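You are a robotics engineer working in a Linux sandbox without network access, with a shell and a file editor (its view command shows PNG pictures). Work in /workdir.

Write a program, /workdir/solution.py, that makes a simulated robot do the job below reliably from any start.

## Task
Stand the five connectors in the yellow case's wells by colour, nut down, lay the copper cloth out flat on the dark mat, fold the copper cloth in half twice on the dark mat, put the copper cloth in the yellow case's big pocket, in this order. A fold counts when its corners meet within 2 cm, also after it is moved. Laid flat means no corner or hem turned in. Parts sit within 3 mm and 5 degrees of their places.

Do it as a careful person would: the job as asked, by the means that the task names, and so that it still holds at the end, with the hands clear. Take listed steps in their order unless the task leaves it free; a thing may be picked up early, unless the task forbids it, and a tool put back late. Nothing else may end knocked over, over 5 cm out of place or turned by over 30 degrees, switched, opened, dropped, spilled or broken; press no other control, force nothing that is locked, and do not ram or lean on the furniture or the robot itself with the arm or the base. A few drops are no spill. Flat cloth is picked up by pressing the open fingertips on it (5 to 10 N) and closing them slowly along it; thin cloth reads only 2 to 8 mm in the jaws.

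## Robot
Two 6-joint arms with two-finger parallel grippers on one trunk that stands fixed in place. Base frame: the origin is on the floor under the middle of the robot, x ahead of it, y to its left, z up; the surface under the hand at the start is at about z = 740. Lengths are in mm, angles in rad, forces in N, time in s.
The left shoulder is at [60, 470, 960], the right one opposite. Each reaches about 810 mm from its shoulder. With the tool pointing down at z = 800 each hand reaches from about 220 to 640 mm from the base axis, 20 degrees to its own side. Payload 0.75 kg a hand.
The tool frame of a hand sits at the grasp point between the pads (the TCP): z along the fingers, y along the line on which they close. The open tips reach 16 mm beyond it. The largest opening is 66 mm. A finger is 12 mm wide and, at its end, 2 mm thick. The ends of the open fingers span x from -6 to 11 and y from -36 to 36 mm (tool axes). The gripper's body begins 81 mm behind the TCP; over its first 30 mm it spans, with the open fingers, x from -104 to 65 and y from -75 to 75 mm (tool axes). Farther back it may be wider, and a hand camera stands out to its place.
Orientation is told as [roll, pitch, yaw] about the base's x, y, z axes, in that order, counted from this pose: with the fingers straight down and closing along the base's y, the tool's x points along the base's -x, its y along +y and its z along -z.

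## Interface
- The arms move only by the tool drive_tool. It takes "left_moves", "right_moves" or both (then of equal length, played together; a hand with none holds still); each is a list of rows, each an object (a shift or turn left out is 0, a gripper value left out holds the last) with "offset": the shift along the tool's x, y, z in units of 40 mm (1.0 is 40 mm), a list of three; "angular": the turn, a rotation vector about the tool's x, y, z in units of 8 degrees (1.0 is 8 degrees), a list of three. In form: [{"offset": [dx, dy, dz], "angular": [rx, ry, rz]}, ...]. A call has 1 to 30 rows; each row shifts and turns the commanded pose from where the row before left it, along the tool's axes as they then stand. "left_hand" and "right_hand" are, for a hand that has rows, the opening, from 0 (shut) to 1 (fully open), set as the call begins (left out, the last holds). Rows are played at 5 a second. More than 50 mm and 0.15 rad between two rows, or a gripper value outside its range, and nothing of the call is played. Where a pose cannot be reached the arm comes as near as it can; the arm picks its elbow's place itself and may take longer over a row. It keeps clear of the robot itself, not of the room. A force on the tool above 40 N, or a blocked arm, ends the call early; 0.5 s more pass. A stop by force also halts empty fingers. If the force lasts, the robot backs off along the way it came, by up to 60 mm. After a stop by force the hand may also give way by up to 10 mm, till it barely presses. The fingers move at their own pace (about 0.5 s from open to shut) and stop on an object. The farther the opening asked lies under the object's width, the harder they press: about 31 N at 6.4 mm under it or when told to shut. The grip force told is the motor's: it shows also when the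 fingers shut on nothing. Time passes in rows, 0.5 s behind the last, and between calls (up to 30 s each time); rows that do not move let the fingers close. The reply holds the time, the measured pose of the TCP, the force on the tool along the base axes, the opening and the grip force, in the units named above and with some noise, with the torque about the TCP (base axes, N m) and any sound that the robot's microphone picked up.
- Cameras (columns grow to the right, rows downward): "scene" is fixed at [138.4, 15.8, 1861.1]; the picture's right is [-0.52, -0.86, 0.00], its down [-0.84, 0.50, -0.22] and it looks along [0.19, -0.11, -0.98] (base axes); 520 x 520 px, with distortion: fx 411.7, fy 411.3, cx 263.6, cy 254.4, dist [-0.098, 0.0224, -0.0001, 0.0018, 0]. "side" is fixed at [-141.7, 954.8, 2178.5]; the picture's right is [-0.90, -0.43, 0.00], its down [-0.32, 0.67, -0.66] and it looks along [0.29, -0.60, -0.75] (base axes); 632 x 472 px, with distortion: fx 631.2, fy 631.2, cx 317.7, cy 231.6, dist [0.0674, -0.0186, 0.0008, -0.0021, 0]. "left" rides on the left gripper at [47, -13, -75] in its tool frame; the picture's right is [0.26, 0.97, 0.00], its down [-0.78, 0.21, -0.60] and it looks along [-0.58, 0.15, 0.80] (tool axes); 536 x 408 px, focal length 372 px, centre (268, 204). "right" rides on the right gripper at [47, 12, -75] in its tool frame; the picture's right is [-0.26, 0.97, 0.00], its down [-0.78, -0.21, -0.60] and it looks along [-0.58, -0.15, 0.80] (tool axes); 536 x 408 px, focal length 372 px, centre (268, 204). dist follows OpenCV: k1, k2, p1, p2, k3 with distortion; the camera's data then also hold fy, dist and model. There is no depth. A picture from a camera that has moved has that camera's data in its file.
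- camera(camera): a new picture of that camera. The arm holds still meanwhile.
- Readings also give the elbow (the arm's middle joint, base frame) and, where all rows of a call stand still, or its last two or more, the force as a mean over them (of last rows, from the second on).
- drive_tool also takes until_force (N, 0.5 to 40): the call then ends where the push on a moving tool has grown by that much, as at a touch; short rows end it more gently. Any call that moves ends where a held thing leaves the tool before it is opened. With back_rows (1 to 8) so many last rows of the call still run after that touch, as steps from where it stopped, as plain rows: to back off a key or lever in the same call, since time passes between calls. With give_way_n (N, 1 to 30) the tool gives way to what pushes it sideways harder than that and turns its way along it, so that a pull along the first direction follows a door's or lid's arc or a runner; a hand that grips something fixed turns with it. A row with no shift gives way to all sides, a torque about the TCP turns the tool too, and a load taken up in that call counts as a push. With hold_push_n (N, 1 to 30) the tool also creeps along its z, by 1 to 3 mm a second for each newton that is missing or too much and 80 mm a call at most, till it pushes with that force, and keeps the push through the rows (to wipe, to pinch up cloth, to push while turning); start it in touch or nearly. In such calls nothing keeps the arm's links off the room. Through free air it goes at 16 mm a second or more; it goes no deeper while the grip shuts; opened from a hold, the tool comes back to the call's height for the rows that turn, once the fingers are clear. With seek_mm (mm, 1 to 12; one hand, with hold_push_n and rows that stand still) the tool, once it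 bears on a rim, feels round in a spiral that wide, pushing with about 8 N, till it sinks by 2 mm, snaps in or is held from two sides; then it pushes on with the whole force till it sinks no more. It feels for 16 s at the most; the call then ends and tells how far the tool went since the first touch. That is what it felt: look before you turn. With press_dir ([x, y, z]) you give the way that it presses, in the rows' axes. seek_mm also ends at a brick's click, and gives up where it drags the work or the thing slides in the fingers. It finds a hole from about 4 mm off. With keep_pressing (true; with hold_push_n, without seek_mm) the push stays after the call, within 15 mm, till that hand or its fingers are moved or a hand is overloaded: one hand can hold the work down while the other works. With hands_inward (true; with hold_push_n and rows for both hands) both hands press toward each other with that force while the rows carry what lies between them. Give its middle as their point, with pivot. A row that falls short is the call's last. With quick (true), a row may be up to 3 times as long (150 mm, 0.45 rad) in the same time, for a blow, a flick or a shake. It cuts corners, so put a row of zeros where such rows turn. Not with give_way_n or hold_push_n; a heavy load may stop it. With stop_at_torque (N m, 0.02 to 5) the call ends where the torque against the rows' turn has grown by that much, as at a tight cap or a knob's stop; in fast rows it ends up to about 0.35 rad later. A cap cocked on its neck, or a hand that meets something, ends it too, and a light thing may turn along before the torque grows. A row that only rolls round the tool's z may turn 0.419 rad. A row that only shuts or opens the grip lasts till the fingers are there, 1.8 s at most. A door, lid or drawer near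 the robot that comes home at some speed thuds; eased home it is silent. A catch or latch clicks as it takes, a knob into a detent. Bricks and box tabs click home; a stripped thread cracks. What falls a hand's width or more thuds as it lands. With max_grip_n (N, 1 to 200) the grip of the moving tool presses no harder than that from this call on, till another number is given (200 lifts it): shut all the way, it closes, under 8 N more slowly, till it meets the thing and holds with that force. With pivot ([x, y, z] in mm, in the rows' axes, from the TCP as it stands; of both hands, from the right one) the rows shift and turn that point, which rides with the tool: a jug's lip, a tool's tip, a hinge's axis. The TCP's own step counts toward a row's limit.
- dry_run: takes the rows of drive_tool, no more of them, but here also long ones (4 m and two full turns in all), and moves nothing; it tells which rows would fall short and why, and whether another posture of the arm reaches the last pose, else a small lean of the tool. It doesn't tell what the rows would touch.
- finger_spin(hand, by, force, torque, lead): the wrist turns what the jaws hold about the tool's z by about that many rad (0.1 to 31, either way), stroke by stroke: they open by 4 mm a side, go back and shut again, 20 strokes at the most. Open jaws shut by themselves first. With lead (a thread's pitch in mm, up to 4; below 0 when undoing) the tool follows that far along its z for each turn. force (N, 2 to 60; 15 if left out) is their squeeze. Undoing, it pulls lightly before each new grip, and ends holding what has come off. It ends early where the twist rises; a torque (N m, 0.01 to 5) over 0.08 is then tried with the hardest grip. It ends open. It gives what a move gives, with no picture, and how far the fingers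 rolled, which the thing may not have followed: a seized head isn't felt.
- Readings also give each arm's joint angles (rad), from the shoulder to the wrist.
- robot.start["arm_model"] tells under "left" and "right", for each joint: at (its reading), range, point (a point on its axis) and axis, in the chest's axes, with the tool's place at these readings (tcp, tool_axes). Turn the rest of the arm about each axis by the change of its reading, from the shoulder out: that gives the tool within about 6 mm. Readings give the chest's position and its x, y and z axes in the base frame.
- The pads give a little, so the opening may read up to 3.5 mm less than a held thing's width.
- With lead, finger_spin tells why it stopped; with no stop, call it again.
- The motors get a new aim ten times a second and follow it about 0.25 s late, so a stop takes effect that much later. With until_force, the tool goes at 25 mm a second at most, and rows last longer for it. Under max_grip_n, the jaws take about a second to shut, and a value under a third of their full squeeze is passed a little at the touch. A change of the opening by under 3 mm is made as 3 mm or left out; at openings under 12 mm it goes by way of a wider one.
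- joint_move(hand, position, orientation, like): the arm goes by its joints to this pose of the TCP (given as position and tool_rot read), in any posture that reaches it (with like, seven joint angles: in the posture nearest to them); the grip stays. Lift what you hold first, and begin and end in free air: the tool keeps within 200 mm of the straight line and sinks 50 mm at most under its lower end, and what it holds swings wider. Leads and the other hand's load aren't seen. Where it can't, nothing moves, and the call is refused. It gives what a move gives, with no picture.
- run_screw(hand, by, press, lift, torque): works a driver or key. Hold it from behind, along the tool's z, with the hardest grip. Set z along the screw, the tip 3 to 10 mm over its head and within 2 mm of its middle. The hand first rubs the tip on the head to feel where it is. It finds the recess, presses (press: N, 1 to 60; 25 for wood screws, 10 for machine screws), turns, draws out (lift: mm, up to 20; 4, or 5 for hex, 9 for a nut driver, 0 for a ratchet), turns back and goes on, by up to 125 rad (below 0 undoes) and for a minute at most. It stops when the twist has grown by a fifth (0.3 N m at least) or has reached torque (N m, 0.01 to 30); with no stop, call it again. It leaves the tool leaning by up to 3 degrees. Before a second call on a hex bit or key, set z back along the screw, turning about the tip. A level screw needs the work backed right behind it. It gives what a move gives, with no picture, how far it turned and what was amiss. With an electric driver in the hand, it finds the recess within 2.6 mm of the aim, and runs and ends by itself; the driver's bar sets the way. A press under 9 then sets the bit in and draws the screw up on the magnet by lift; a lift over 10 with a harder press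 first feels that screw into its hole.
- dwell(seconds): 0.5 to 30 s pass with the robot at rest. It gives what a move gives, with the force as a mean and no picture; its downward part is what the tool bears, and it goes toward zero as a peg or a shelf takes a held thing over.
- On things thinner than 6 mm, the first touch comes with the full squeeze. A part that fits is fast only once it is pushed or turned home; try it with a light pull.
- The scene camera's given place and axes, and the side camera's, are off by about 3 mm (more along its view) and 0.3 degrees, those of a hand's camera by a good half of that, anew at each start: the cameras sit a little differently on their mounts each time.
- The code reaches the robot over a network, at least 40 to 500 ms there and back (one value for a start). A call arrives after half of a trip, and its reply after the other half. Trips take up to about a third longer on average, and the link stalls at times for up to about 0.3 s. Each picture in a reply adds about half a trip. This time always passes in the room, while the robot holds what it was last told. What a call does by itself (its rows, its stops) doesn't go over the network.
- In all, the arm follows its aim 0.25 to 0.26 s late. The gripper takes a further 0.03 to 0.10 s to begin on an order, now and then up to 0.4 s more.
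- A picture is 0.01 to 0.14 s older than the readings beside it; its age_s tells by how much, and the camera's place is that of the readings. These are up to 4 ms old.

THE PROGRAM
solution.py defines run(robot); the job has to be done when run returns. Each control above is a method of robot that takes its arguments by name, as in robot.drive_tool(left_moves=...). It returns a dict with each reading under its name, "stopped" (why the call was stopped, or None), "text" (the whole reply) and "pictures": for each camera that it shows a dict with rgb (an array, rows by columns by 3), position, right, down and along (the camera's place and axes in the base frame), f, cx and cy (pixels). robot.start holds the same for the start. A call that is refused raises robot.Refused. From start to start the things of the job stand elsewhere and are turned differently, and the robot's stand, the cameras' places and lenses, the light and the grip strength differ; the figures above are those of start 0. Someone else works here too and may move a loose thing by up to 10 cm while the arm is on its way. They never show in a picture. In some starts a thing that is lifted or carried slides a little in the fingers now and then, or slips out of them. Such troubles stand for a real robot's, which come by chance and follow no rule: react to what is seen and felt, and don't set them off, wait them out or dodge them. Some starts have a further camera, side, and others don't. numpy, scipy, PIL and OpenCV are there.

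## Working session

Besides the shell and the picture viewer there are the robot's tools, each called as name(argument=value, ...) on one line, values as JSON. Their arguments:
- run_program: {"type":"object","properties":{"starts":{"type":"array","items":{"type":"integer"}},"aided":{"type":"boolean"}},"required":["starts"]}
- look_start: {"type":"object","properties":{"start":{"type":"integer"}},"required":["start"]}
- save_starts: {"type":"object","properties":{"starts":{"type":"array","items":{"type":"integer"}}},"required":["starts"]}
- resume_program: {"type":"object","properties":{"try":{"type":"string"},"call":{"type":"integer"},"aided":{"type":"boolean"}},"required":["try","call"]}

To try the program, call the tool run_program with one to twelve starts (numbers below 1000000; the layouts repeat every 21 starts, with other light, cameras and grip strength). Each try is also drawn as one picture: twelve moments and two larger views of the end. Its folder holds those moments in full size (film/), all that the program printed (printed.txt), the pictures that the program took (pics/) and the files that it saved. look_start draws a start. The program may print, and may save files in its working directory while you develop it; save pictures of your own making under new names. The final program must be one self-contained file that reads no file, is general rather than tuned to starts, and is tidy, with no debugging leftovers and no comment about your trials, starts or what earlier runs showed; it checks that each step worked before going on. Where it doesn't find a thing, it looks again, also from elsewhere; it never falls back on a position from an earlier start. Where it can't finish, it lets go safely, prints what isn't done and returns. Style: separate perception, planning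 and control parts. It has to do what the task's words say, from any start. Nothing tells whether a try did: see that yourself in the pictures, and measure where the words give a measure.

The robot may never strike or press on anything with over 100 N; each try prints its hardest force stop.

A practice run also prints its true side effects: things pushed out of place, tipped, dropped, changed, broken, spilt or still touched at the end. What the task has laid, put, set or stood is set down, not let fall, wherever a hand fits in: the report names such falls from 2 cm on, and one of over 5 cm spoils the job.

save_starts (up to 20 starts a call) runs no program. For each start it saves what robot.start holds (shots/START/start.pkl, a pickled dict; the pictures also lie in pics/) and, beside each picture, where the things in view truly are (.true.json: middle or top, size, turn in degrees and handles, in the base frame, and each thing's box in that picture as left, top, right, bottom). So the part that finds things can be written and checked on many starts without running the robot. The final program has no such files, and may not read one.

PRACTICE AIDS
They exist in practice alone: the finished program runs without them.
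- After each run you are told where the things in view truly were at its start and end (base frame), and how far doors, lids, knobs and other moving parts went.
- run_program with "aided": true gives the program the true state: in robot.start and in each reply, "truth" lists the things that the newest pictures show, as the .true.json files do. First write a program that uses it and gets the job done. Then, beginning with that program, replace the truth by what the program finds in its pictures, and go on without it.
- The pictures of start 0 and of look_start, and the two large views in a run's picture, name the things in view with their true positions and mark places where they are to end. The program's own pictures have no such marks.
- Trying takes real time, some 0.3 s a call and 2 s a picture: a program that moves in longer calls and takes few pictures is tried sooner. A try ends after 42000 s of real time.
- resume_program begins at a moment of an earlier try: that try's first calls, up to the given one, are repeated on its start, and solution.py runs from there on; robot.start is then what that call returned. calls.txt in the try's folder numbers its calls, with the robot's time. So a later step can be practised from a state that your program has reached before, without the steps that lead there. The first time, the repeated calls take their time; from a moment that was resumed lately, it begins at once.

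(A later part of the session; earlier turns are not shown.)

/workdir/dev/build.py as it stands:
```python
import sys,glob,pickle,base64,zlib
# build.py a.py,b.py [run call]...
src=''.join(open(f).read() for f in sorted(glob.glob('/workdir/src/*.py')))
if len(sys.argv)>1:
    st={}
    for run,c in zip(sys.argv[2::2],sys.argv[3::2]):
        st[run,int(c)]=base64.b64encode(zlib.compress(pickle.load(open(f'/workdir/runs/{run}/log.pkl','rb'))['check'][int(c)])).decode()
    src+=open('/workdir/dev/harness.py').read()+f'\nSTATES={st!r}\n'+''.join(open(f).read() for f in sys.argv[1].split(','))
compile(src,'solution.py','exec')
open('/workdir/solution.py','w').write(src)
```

View /workdir/pics/a.png

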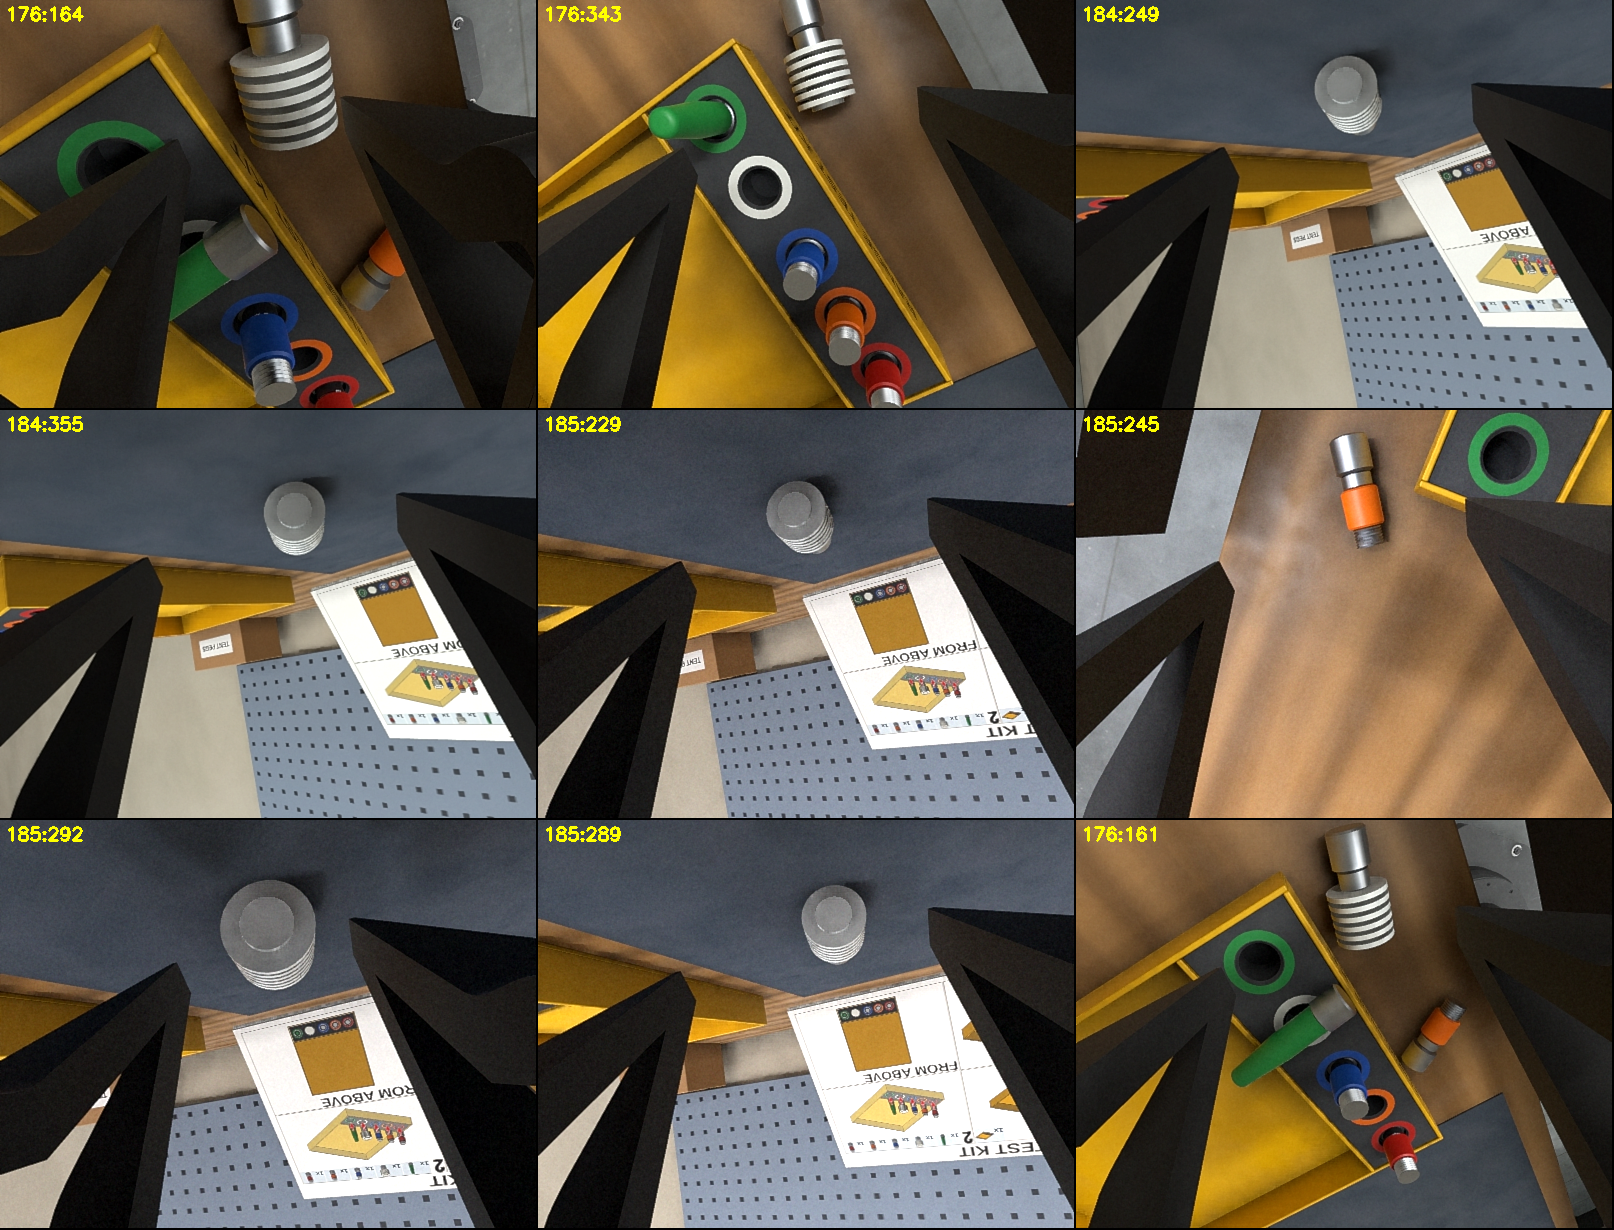

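```bash
cd /workdir; ls; ls dev | head -150; wc -l src/*; cd dev; python3 build.py; cd ..; wc -l solution.py
```

```text
dev
mont.py
old
pics
runs
shots
solution.py
src
start0
sum.py
sum.txt
base0.py
build.py
c2.py
c3.py
c4.py
c5.py
c6.py
c7.py
c8.py
c9.py
close.pkl
common.py
e1.py
e10.py
e11.py
e12.py
e13.py
e14.py
e15.py
e16.py
e17.py
e18.py
e19.py
e2.py
e20.py
e3.py
e30.py
e31.py
e32.py
e33.py
e34.py
e4.py
e40.py
e41.py
e42.py
e43.py
e44.py
e45.py
e46.py
e5.py
e50.py
e51.py
e52.py
e53.py
e6.py
e60.py
e7.py
e70.py
e71.py
e8.py
e9.py
ed.py
fake.py
harness.py
lib.py
lint.py
mm.py
old2_35_cloth.py
old2_80_cloth.py
old_80_cloth.py
p1.py
p2.py
p3.py
p4.py
r46.pkl
res.sh
src_v1
t1.py
t10.py
t100.py
t101.py
t11.py
t12.py
t13.py
t14.py
t15.py
t16.py
t17.py
t18.py
t19.py
t2.py
t20.py
t21.py
t22.py
t23.py
t24.py
t25.py
t26.py
t27.py
t28.py
t29.py
t3.py
t30.py
t31.py
t32.py
t33.py
t34.py
t35.py
t36.py
t37.py
t38.py
t39.py
t4.py
t40.py
t41.py
t42.py
t43.py
t44.py
t45.py
t46.py
t47.py
t48.py
t49.py
t5.py
t50.py
t51.py
t52.py
t53.py
t54.py
t55.py
t56.py
t57.py
t58.py
t59.py
t6.py
t60.py
t61.py
t62.py
t63.py
t64.py
t65.py
t66.py
t67.py
t68.py
t69.py
t7.py
t70.py
t71.py
t72.py
t73.py
t74.py
t75.py
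t76.py
t77.py
t78.py
t79.py
t8.py
t80.py
t81.py
t82.py
   274 src/10_geometry.py
   395 src/20_vision.py
   194 src/30_connectors.py
   256 src/35_cloth.py
   213 src/40_planning.py
   145 src/50_control.py
   106 src/60_survey.py
   308 src/70_seating.py
   636 src/80_cloth.py
   131 src/90_packing.py
  2658 total
2658 solution.py
```

```bash
cd /workdir; cat src/30_connectors*
```

```text
# ======================================================================================
# Perception: the connectors
# ======================================================================================

ANY = none_of()
NUT = [(0, 10), (18, 10)]


class Connector:
    """A connector's shape, in a frame with its origin under the nut and z along it.

    body and cap are stacks of circles (height, radius): the coloured part and the metal end.
    """

    # How far a fit may turn and shift it, in its own axes. Lying, its x points up.
    STANDING = np.array([1e-4, 1e-4, 1e-4, 10, 10, 1e-2])
    SEATED = np.array([0.01, 0.01, 1e-4, 0.7, 0.7, 10])
    HELD = np.array([1e-4, 1e-4, 1e-4, 0.1, 1.0, 1.0])
    SLIPPED = np.array([0.008, 0.015, 1e-4, 1.0, 1.0, 3])
    LYING = np.array([0.3, 0.06, 1e-4, 1.0, 10, 10])

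    def __init__(self, name, body, cap, grip_height, side_height):
        self.name, self.label = name, COLOUR[name]
        self.body, self.cap = np.array(body, float), cap
        self.grip_height, self.side_height = grip_height, side_height
        self.length = max(height for height, _ in body + cap)
        self.radius = self.body[:, 1].max()

    @staticmethod
    def upright(where):
        return where[2, 2] > 0.9

    def middle(self, where):
        return moved(where, self.side_height * UP)

    def lying(self, spot, angle):
        """Its frame when it lies with its middle over that spot of the floor."""
        axis = at_height(way(angle), 0.0)
        return frame(np.c_[UP, np.cross(axis, UP), axis], spot + self.radius * UP - self.side_height * axis)

    def posts(self, where):
        """The room it takes, as rows of [x, y, top, radius]."""
        if self.upright(where):
            return [[*moved(where, self.length * UP), self.radius]]
        heights = np.linspace(8, self.length - 8, 4)
        return [[*moved(where, height * UP) + self.radius * UP, self.radius] for height in heights]

    @staticmethod
    def silhouette(view, where, circles, count):
        """Points round a stack as the camera sees it, their ways outward and along, and its hull."""
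        ring = way(np.arange(40) * np.pi / 20).T
        points = np.vstack([at_height(ring * radius, height) for height, radius in circles])
        pixels = view.project(moved(where, points)).astype(np.float32)
        hull = cv2.convexHull(pixels, returnPoints=False)[:, 0]
        closed = np.r_[hull, hull[0]]
        steps = np.diff(pixels[closed], axis=0)
        run = np.r_[0, np.cumsum(norm(steps))]
        stations = (np.arange(count) + 0.5) / count * run[-1]
        rim = np.stack([np.interp(stations, run, points[closed, k]) for k in range(3)], 1)
        normals = -left_of(unit(steps[np.searchsorted(run, stations) - 1]))
        to_own = view.frame[:3, :2].T @ where[:3, :3]
        return rim, normals @ to_own, left_of(normals) @ to_own, pixels[hull]

    def outline(self, view, where):
        """The edges that show in this view, in the connector's own frame."""
        other = none_of(self.label)
        if self.label != WHITE:
            body, nut = (any_of(self.label), other), (other, other)
        elif self.upright(where):
            body = nut = (any_of(WHITE, SLATE), ANY)
        else:
            body = nut = (ANY, other)
        stacks = [(self.body, 60, *body)]
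        stacks += [(self.cap, 40, other, ANY)] if self.cap else []
        stacks += [] if self.upright(where) else [(NUT, 40, *nut)]
        stacks.sort(key=lambda stack: norm(moved(where, np.mean(stack[0], 0)[0] * UP) - view.eye))
        parts, nearer = [], []
        for circles, count, inside, outside in stacks:
            *edges, hull = self.silhouette(view, where, circles, count)
            pixels = view.project(moved(where, edges[0]))
            free = [all(cv2.pointPolygonTest(other, tuple(p), True) < -2 for other in nearer) for p in pixels]
            parts.append(Outline(*edges, inside, outside)[np.array(free)])
            nearer.append(hull)
        return sum(parts[1:], parts[0])

    def fit(self, view, where, spread, reaches=(5, 3)):
        """Fits the connector's frame to the picture. Gives it and the share of edges that agree."""
        pivot = frame(np.eye(3), self.side_height * UP)
        outline = self.outline(view, where)

        def place(x):
            return where @ pivot @ twist(x) @ np.linalg.inv(pivot)

        fit = fit_outline(view, lambda x: (outline.moved(place(x)), view.frame), np.zeros(6),
                          spread, reaches)
        if not fit or not self.filled(view, place(fit[0])):
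            return where, 0.0
        where = place(fit[0])
        return where, self.outline(view, where).moved(where).agreeing(view).mean()

    def filled(self, view, where):
        """Whether the inside of its body's picture shows its colour."""
        rim = self.silhouette(view, where, self.body, 24)[0]
        inner = rim.mean(0) + np.linspace(0.2, 0.85, 5)[:, None, None] * (rim - rim.mean(0))
        pixels = view.project(moved(where, inner))
        own = view.shows(pixels, any_of(self.label)).mean()
        if self.label == WHITE:
            own = (view.shows(pixels, any_of(WHITE, SLATE)) & (view.pick(view.light, pixels, 0) > 1.3)).mean()
        fitting = view.shows(pixels, any_of(self.label, WHITE, SLATE, DARK)).mean()
        return own > (0.02 if self.cap else 0.35) and fitting > 0.75

    def held(self, view, expected):
        """Its frame in the tool's: the expected one, unless it is seen to have slipped. None if it doesn't show."""
        before = view.tool @ expected
        kept, kept_share = self.fit(view, before, self.HELD)
        slides = np.mgrid[-9:9.1:1.5, -3:3.1:1.5, -6:24.1:1.5].reshape(3, -1).T @ view.tool[:3, :3].T
        pads = view.tool @ frame(np.eye(3), 8 * UP)
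        best, best_share = before, 0.0
        for tilt in np.arange(-64, 65, 4) * DEG if kept_share < 0.6 else []:
            where = pads @ twist(np.r_[0, tilt, 0, 0, 0, 0]) @ np.linalg.inv(pads) @ before
            shares = self.outline(view, where).moved(where).shares(view, slides, 0.9)
            shares = shares - 0.004 * norm(slides) - 0.15 * abs(tilt)
            if shares.max() > best_share:
                best, best_share = frame(np.eye(3), slides[shares.argmax()]) @ where, shares.max()
        where, share = self.fit(view, best, self.SLIPPED)
        if kept_share < 0.3 and max(share, best_share) < 0.55:
            return None
        if share < max(0.55, kept_share + 0.2):
            where = kept if kept_share > 0.5 else before
        return np.linalg.inv(view.tool) @ where

    def patches(self, view, case):
        """Pixels in the middle of patches of this colour and about this width, those off the case first."""
        closing = np.ones((7, 7) if self.label == WHITE else (3, 3))
        mask = cv2.morphologyEx((view.labels == self.label).astype(np.uint8), cv2.MORPH_CLOSE, closing)
        depth = cv2.distanceTransform(np.pad(mask, 1), cv2.DIST_L2, 5)[1:-1, 1:-1]
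        rows, columns = np.nonzero((depth == ndimage.maximum_filter(depth, 15)) & (depth > 1.3))
        pixels = np.c_[columns, rows]
        places = view.on_plane(pixels, CASE_RIM_Z)
        widths = depth[rows, columns] * ((places - view.eye) @ view.frame[:3, 2]) / view.focal[0]
        least = 0.55 if self.label == WHITE else 0.12
        fitting = (widths > least * self.radius) & (widths < 1.8 * self.radius) & BENCH.holds(places)
        on_case, kept = (np.abs(unplaced(case, places)) < CASE_HALF).all(1), []
        for k in sorted(np.flatnonzero(fitting), key=lambda k: (on_case[k] and self.label == ORANGE, -widths[k])):
            if all(norm(places[k] - places[other]) > 15 for other in kept):
                kept.append(k)
        return pixels[kept[:8]]

    def guesses(self, view, pixel, mat, case):
        """Frames in which it could stand or lie behind that pixel, each with its search's reach."""
        height = self.body[:, 0].mean() if self.label == GREEN else self.side_height
        for level in (TABLE_Z, RING_Z):
            for above in (height, self.radius):
                xy = view.on_plane(pixel, level + above)[:2]
                floor = support_z(xy, mat, case)
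                if abs(floor - level) > 10 or (np.abs(unplaced(case, xy) - (-70, 70)) > (260, 420)).any():
                    continue
                if above == height:
                    yield frame(np.eye(3), at_height(xy, floor)), 21
                    continue
                for angle in np.arange(0, 360, 12) * DEG:
                    yield self.lying(at_height(xy, floor), angle), 6 if self.cap else 12

    def find(self, view, mat, case, last_seen=None):
        """Its frame, standing or lying about, and the share of its edges that show; or None."""
        starts = [] if last_seen is None else [last_seen]
        for pixel in self.patches(view, case):
            tried = {True: [], False: []}
            for where, reach in self.guesses(view, pixel, mat, case):
                shift, share = self.outline(view, where).moved(where).best_shift(view, reach, 1.5)
                tried[self.upright(where)].append((share, frame(np.eye(3), shift) @ where))
            for guesses in tried.values():
                starts += [where for share, where in sorted(guesses, key=lambda guess: -guess[0])[:3] if share > 0.35]
        found = [self.fit(view, where, self.STANDING if self.upright(where) else self.LYING) for where in starts]
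        well = at_height(placed(case, WELLS[self.name]), RING_Z)
        found = [fit for fit in found if not (self.upright(fit[0]) and norm(fit[0][:3, 3] - well) < 30)]
        best = max(found, key=lambda fit: fit[1], default=(None, 0))
        return best if best[1] > 0.55 else None

    def in_well(self, view, well):
        """Its frame if it stands on the floor of the well at that place, else None."""
        where, share = self.fit(view, frame(np.eye(3), at_height(well, WELL_FLOOR_Z)), self.SEATED, (6, 4, 3))
        return where if share > 0.38 and abs(where[2, 3] - WELL_FLOOR_Z) < 4 else None


SLEEVE, PLUG_END = [(27.2, 10), (46, 10), (47, 9)], [(47, 8), (56.5, 8)]
CONNECTORS = {c.name: c for c in (
    Connector("white", [(30, 16), (56.6, 16)], [], 50, 44),
    Connector("blue", SLEEVE, PLUG_END, 48, 37),
    Connector("orange", SLEEVE, PLUG_END, 48, 37),
    Connector("red", SLEEVE, PLUG_END, 48, 37),
    Connector("green", [(18.7, 8.5), (40, 8.4), (76, 6), (79, 5.2), (80, 4)], [], 48, 35))}
```

```bash
cd /workdir; cat src/70_seating*
```

```text
# ======================================================================================
# Control: the connectors
# ======================================================================================

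class Seating:
    """Stands the connectors in their wells with the right hand."""

    HAND = "right"
    HOVER_Z = 872.0
    MOST_STEPS = 36
    # Places to look from: offset in the case's frame, yaw (degrees).
    LOOKOUTS = [((-215, 50), 0), ((-200, -130), 0), ((-110, -190), -20), ((-170, -30), -60),
                ((-170, -30), 60), ((-230, 110), 50), ((-210, -220), -40), ((-20, -170), 20),
                ((-90, 20), 0), ((-150, 170), 20), ((-160, 260), 70), ((-20, 190), 30),
                ((20, -40), 0), ((-130, -290), -60), ((-190, 170), 120), ((-190, -140), -120)]
    # Places on the mat for setting a connector down, the best first.
    SPARE_PLACES = [(-35, -80), (-35, 45), (80, -110), (-60, -10)]
    # The lean with which a lying connector is taken; turned upright, it leaves the hand leaning the other way.
    RIGHTING_LEAN, ROOM = 47 * DEG, 120.0
    # How far the hand hovers toward its camera's side, so that all of a lying connector is in the picture.
    INTO_VIEW = 25.0

    def __init__(self, job):
        self.job, self.rig, self.arm = job, job.rig, job.rig.arms[self.HAND]
        self.loose = {}
        self.seated = set()
        self.held = None

    def well(self, connector):
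        return placed(self.job.case, WELLS[connector.name])

    def posts(self, but):
        """What stands in the way, as rows of [x, y, top, radius]."""
        walls = Outline.box(CASE_HALF, CASE_RIM_Z, 70, 0, 0).at(self.job.case).points
        pocket_edge = np.linspace(SQUARE[0], SQUARE[3], 50) * POCKET_HALF + POCKET_MIDDLE
        step = at_height(placed(self.job.case, pocket_edge), RING_Z)
        posts = [[*point, 1.0] for point in np.vstack([walls, step])]
        for name, other in CONNECTORS.items():
            if other is not but and name in self.seated:
                posts += other.posts(frame(np.eye(3), at_height(self.well(other), WELL_FLOOR_Z)))
            elif other is not but and name in self.loose:
                posts += other.posts(self.loose[name][0])
        return np.array(posts)

    def glide(self, *poses, **options):
        if self.rig.glide({self.HAND: poses}, **options) not in (None, OUT_OF_REACH):
            raise Setback("the hand was stopped on its way")

    def go_over(self, goal, **options):
        """Takes the empty hand to a pose above everything on the table, rising first."""
        now = self.rig.pose(self.HAND)
        above = raised(goal, max(0, self.HOVER_Z - 10 - goal[2]))
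        self.glide(raised(now, max(0, min(above[2], 900) - now[2])), above, goal, rest=1, **options)

    def look(self):
        """A picture from the hand. If it shows the wells, it also tells where the case has slid to."""
        view = self.rig.look(self.HAND)
        case = case_near(view, self.job.case)
        if case is not None:
            self.job.case = case
        return view, case is not None

    def note(self, view):
        """Takes from a picture where the connectors are that are not yet known to be seated."""
        for name in sorted(set(CONNECTORS) - self.seated):
            connector = CONNECTORS[name]
            if connector.in_well(view, self.well(connector)) is not None:
                self.seated.add(name)
                self.loose.pop(name, None)
                continue
            found = connector.find(view, self.job.mat, self.job.case)
            if found and found[1] > self.loose.get(name, (None, 0))[1]:
                self.loose[name] = found

    def look_round(self, sure):
        """Looks from one place after another till that share of each connector's edges has shown."""
        self.loose = {}
        for offset, yaw in self.LOOKOUTS:
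            lookout = self.arm.reaching(placed(self.job.case, offset), 970, yaw * DEG)
            self.go_over(lookout, pace=45, gaps={self.HAND: FULL_GAP})
            self.note(self.look()[0])
            if sum(share > sure for _, share in self.loose.values()) + len(self.seated) == len(CONNECTORS):
                break

    def spot(self, connector):
        """Looks again at a loose connector. Gives its frame."""
        view, last_seen = self.rig.look(self.HAND), self.loose[connector.name][0]
        if not connector.upright(last_seen) and connector.in_well(view, self.well(connector)) is not None:
            self.seated.add(connector.name)
            raise Setback(f"the {connector.name} connector is in its well already")
        found = connector.find(view, self.job.mat, self.job.case, last_seen)
        if not found or connector.upright(found[0]) != connector.upright(last_seen):
            raise Setback(f"the {connector.name} connector is not where it was")
        self.loose[connector.name] = found
        return found[0]

    def pick_up(self, connector, gap, plan):
        """Grips a loose connector in the pose that plan gives for its frame."""
        rig, hand = self.rig, self.HAND
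        where = self.loose[connector.name][0]
        for _ in range(4):
            grip = plan(where)
            if grip is None:
                raise Setback(f"the {connector.name} connector is out of reach")
            hover = backed(grip, self.HOVER_Z - grip[2])
            if not connector.upright(where):
                hover[:3] += self.INTO_VIEW * frame_of(grip)[:3, 0]
            self.go_over(hover, pace=40, gaps={hand: FULL_GAP})
            before, where = where, self.spot(connector)
            if norm(connector.middle(where) - connector.middle(before)) < 6:
                break
        grip[:2] += (connector.middle(where) - connector.middle(before))[:2]
        clear = max(post[2] for post in connector.posts(where)) + TIP + 12 - grip[2]
        self.glide(backed(grip, clear + 10), pace=12, gaps={hand: gap}, heed=0.5)
        rig.descend({hand: grip}, [clear], backed)
        before, where = where, self.spot(connector)
        if norm(connector.middle(where) - connector.middle(before)) > 6:
            raise Setback(f"the {connector.name} connector has been moved")
        grip[:2] += (connector.middle(where) - connector.middle(before))[:2]
        rig.descend({hand: grip}, np.linspace(clear, 0, 5)[1:], backed)
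        rig.still([hand], 4, gaps={hand: 0}, max_grip_n=200)
        if connector.upright(where):
            where = frame(turn(grip[3] * UP), where[:3, 3])
        self.held = np.linalg.inv(rig.tool(hand)) @ where
        self.held[1, 3] -= connector.middle(self.held)[1]
        del self.loose[connector.name]
        self.check_hold(connector)

    def check_hold(self, connector):
        if self.rig.gap(self.HAND) < connector.radius:
            self.held = None
            raise Setback(f"the {connector.name} connector is not in the fingers")

    def lowest(self, connector, p):
        """The height of the held connector's lowest point when the hand has that pose."""
        where = frame_of(p) @ self.held
        return min(moved(where, [0 * UP, connector.length * UP])[:, 2]) - connector.radius * norm(where[:2, 2])

    def carry(self, connector, goal):
        """Carries the connector, as low as it safely can, to over the goal."""
        rig, hand = self.rig, self.HAND
        now = rig.pose(hand)
        via, height = low_path(now[:2], goal[:2], self.posts(connector))
        if not connector.upright(rig.tool(hand) @ self.held):
            height = self.posts(connector)[:, 2].max() + 25
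        start, end = (raised(p, height - self.lowest(connector, p)) for p in (now, goal))
        self.glide(raised(start, 6), pace=12)
        if rig.pose(hand)[2] < start[2] - 5:
            rig.settle({hand: raised(start, 6)})
        between = (start + end) / 2
        self.glide(np.r_[via, between[2:]], end, pace=20, rest=1)
        self.check_hold(connector)

    def let_go(self, gap):
        """Opens and draws the fingers back."""
        self.rig.still([self.HAND], 3, gaps={self.HAND: gap})
        self.held = None
        now = self.rig.pose(self.HAND)
        self.glide(backed(now, 55), raised(backed(now, 55), max(0, self.HOVER_Z - backed(now, 55)[2])), pace=25, rest=1)

    def spare_pose(self, connector, upright):
        """The pose that has the held connector on a free spot of the mat; if lying, so that it can be stood up."""
        posts = self.posts(connector)
        spots = at_height(placed(self.job.mat, self.SPARE_PLACES), MAT_Z)
        for spot in sorted(spots, key=lambda spot: -min(norm(posts[:, :2] - spot[:2]).min(), self.ROOM)):
            where = frame(np.eye(3), spot) if upright else connector.lying(spot, 0.0)
            goal = resting_pose(self.arm, connector, self.held, where, posts)
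            if goal is not None:
                return goal
        raise Setback("there is no place to set the connector down")

    def set_down(self, connector, upright):
        goal = self.spare_pose(connector, upright)
        self.carry(connector, goal)
        self.glide(raised(goal, 28), pace=12)
        self.rig.descend({self.HAND: goal}, [18, 9, 3, -2])
        self.loose[connector.name] = (self.rig.tool(self.HAND) @ self.held, 0.5)
        self.let_go(2 * connector.radius + 24)

    def stand_up(self, connector):
        """Stands a lying connector up, after laying it where the leaning hand has room."""
        gap, posts = 2 * connector.radius + 14, self.posts(connector)

        def leaning(where):
            return lying_grip(self.arm, connector, where, gap, posts, [self.RIGHTING_LEAN])

        def steep(where):
            return lying_grip(self.arm, connector, where, gap, posts, np.arange(-0.4, 0.41, 0.1))

        where = self.loose[connector.name][0]
        if norm(posts[:, :2] - connector.middle(where)[:2]).min() < self.ROOM or leaning(where) is None:
            self.pick_up(connector, gap, steep)
            self.set_down(connector, False)
        self.pick_up(connector, gap, leaning)
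        self.set_down(connector, True)

    def over_well(self, connector, yaw):
        """The hand's pose, at that yaw, that has the nut upright at the mouth of the well."""
        poses = holding_poses(self.arm, self.held, frame(np.eye(3), at_height(self.well(connector), RING_Z)))
        return min(poses, key=lambda p: abs(p[3] - yaw))

    def aim(self, connector):
        """Looks at the held connector and at the wells."""
        self.check_hold(connector)
        view, wells_show = self.look()
        held = connector.held(view, self.held)
        self.held = self.held if held is None else held
        if held is None or (view.tool @ held)[2, 2] < np.cos(14 * DEG):
            raise Setback(f"the {connector.name} connector has turned in the fingers")
        if not wells_show:
            raise Setback("the wells are not where they were")

    def depth(self):
        return RING_Z - (self.rig.tool(self.HAND) @ self.held)[2, 3]

    def line_up(self, connector, yaw):
        """Brings the nut to just above the well's mouth. Gives the pose at the mouth."""
        rig, hand = self.rig, self.HAND
        for tries_left in (2, 1, 0):
            heights = [height for height in (50, 36, 26, 18) if height < 3 - self.depth()]
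            rig.descend({hand: self.over_well(connector, yaw)}, heights[-3:])
            self.aim(connector)
            mouth = self.over_well(connector, yaw)
            rig.descend({hand: mouth}, [12, 7, 3])
            if norm(rig.pose(hand)[:2] - mouth[:2]) < 1.5 or not tries_left:
                break
            self.glide(raised(mouth, 30), pace=15, heed=0.0)
        return mouth

    def press_home(self):
        """Pushes lightly till the nut sinks no more; at the rim it feels for the hole. Gives whether it is home."""
        depth, sought = self.depth(), False
        for _ in range(8):
            self.rig.still([self.HAND], 5, hold_push_n=5)
            before, depth = depth, self.depth()
            if depth - before < 1:
                if depth > 8 or sought:
                    break
                sought = True
                self.rig.still([self.HAND], 3, hold_push_n=6, seek_mm=4)
        return depth > 18

    def put_in(self, connector):
        """Carries the connector to its well, lowers it to the floor and lets go."""
        rig, hand, gap = self.rig, self.HAND, 2 * connector.radius + 14
        now, posts = rig.pose(hand), self.posts(connector)
        seats = holding_poses(self.arm, self.held, frame(np.eye(3), at_height(self.well(connector), WELL_FLOOR_Z)))
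        bearing = self.arm.bearing(self.well(connector))
        seats = [p for p in seats if abs(p[3] - bearing) < 1.8]
        seat = roomiest(self.arm, seats, gap, posts, lambda p: 2 * abs(p[3] - now[3]))
        if seat is None:
            raise Setback("the wells are out of reach")
        self.carry(connector, seat)
        for _ in range(3):
            mouth = self.line_up(connector, seat[3])
            rig.descend({hand: mouth}, [-3])
            if self.press_home():
                self.check_hold(connector)
                return self.let_go(gap)
            self.glide(raised(mouth, 42), pace=12)
        raise Setback(f"the {connector.name} connector does not go into its well")

    def seat(self, connector):
        gap, posts = 2 * connector.radius + 18, self.posts(connector)
        self.pick_up(connector, gap, lambda where: standing_grip(self.arm, connector, where[:3, 3], gap, posts))
        self.put_in(connector)
        self.rig.still([self.HAND], 1, gaps={self.HAND: FULL_GAP})
        view = self.look()[0]
        if connector.in_well(view, self.well(connector)) is None:
            raise Setback(f"the {connector.name} connector is not to be seen in its well")
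        self.seated.add(connector.name)

    def recover(self, connector):
        """Sets down what the hand still holds, and looks where everything is."""
        try:
            if self.held is not None:
                self.check_hold(connector)
                self.set_down(connector, self.held[2, 2] < -0.65)
        except Setback:
            pass
        self.let_go(min(FULL_GAP, self.rig.gap(self.HAND) + 12))
        self.job.find_landmarks()
        self.look_round(0.72)

    def run(self):
        """Gives the names of the connectors that could not be seated."""
        failures, searches = dict.fromkeys(CONNECTORS, 0), 0
        for _ in range(self.MOST_STEPS):
            missing = [name for name in CONNECTORS if name not in self.seated and failures[name] < 6]
            waiting = [name for name in missing if name in self.loose]
            if not missing or (not waiting and searches == 3):
                break
            connector = CONNECTORS[min(waiting or missing, key=failures.get)]
            try:
                if waiting:
                    step = self.seat if connector.upright(self.loose[connector.name][0]) else self.stand_up
                    self.job.report(f"{step.__name__} {connector.name}")
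                    step(connector)
                else:
                    searches += 1
                    self.look_round(0.65)
            except Setback as trouble:
                self.job.report(trouble)
                failures[connector.name] += 1
                self.recover(connector)
        return sorted(set(CONNECTORS) - self.seated)
```

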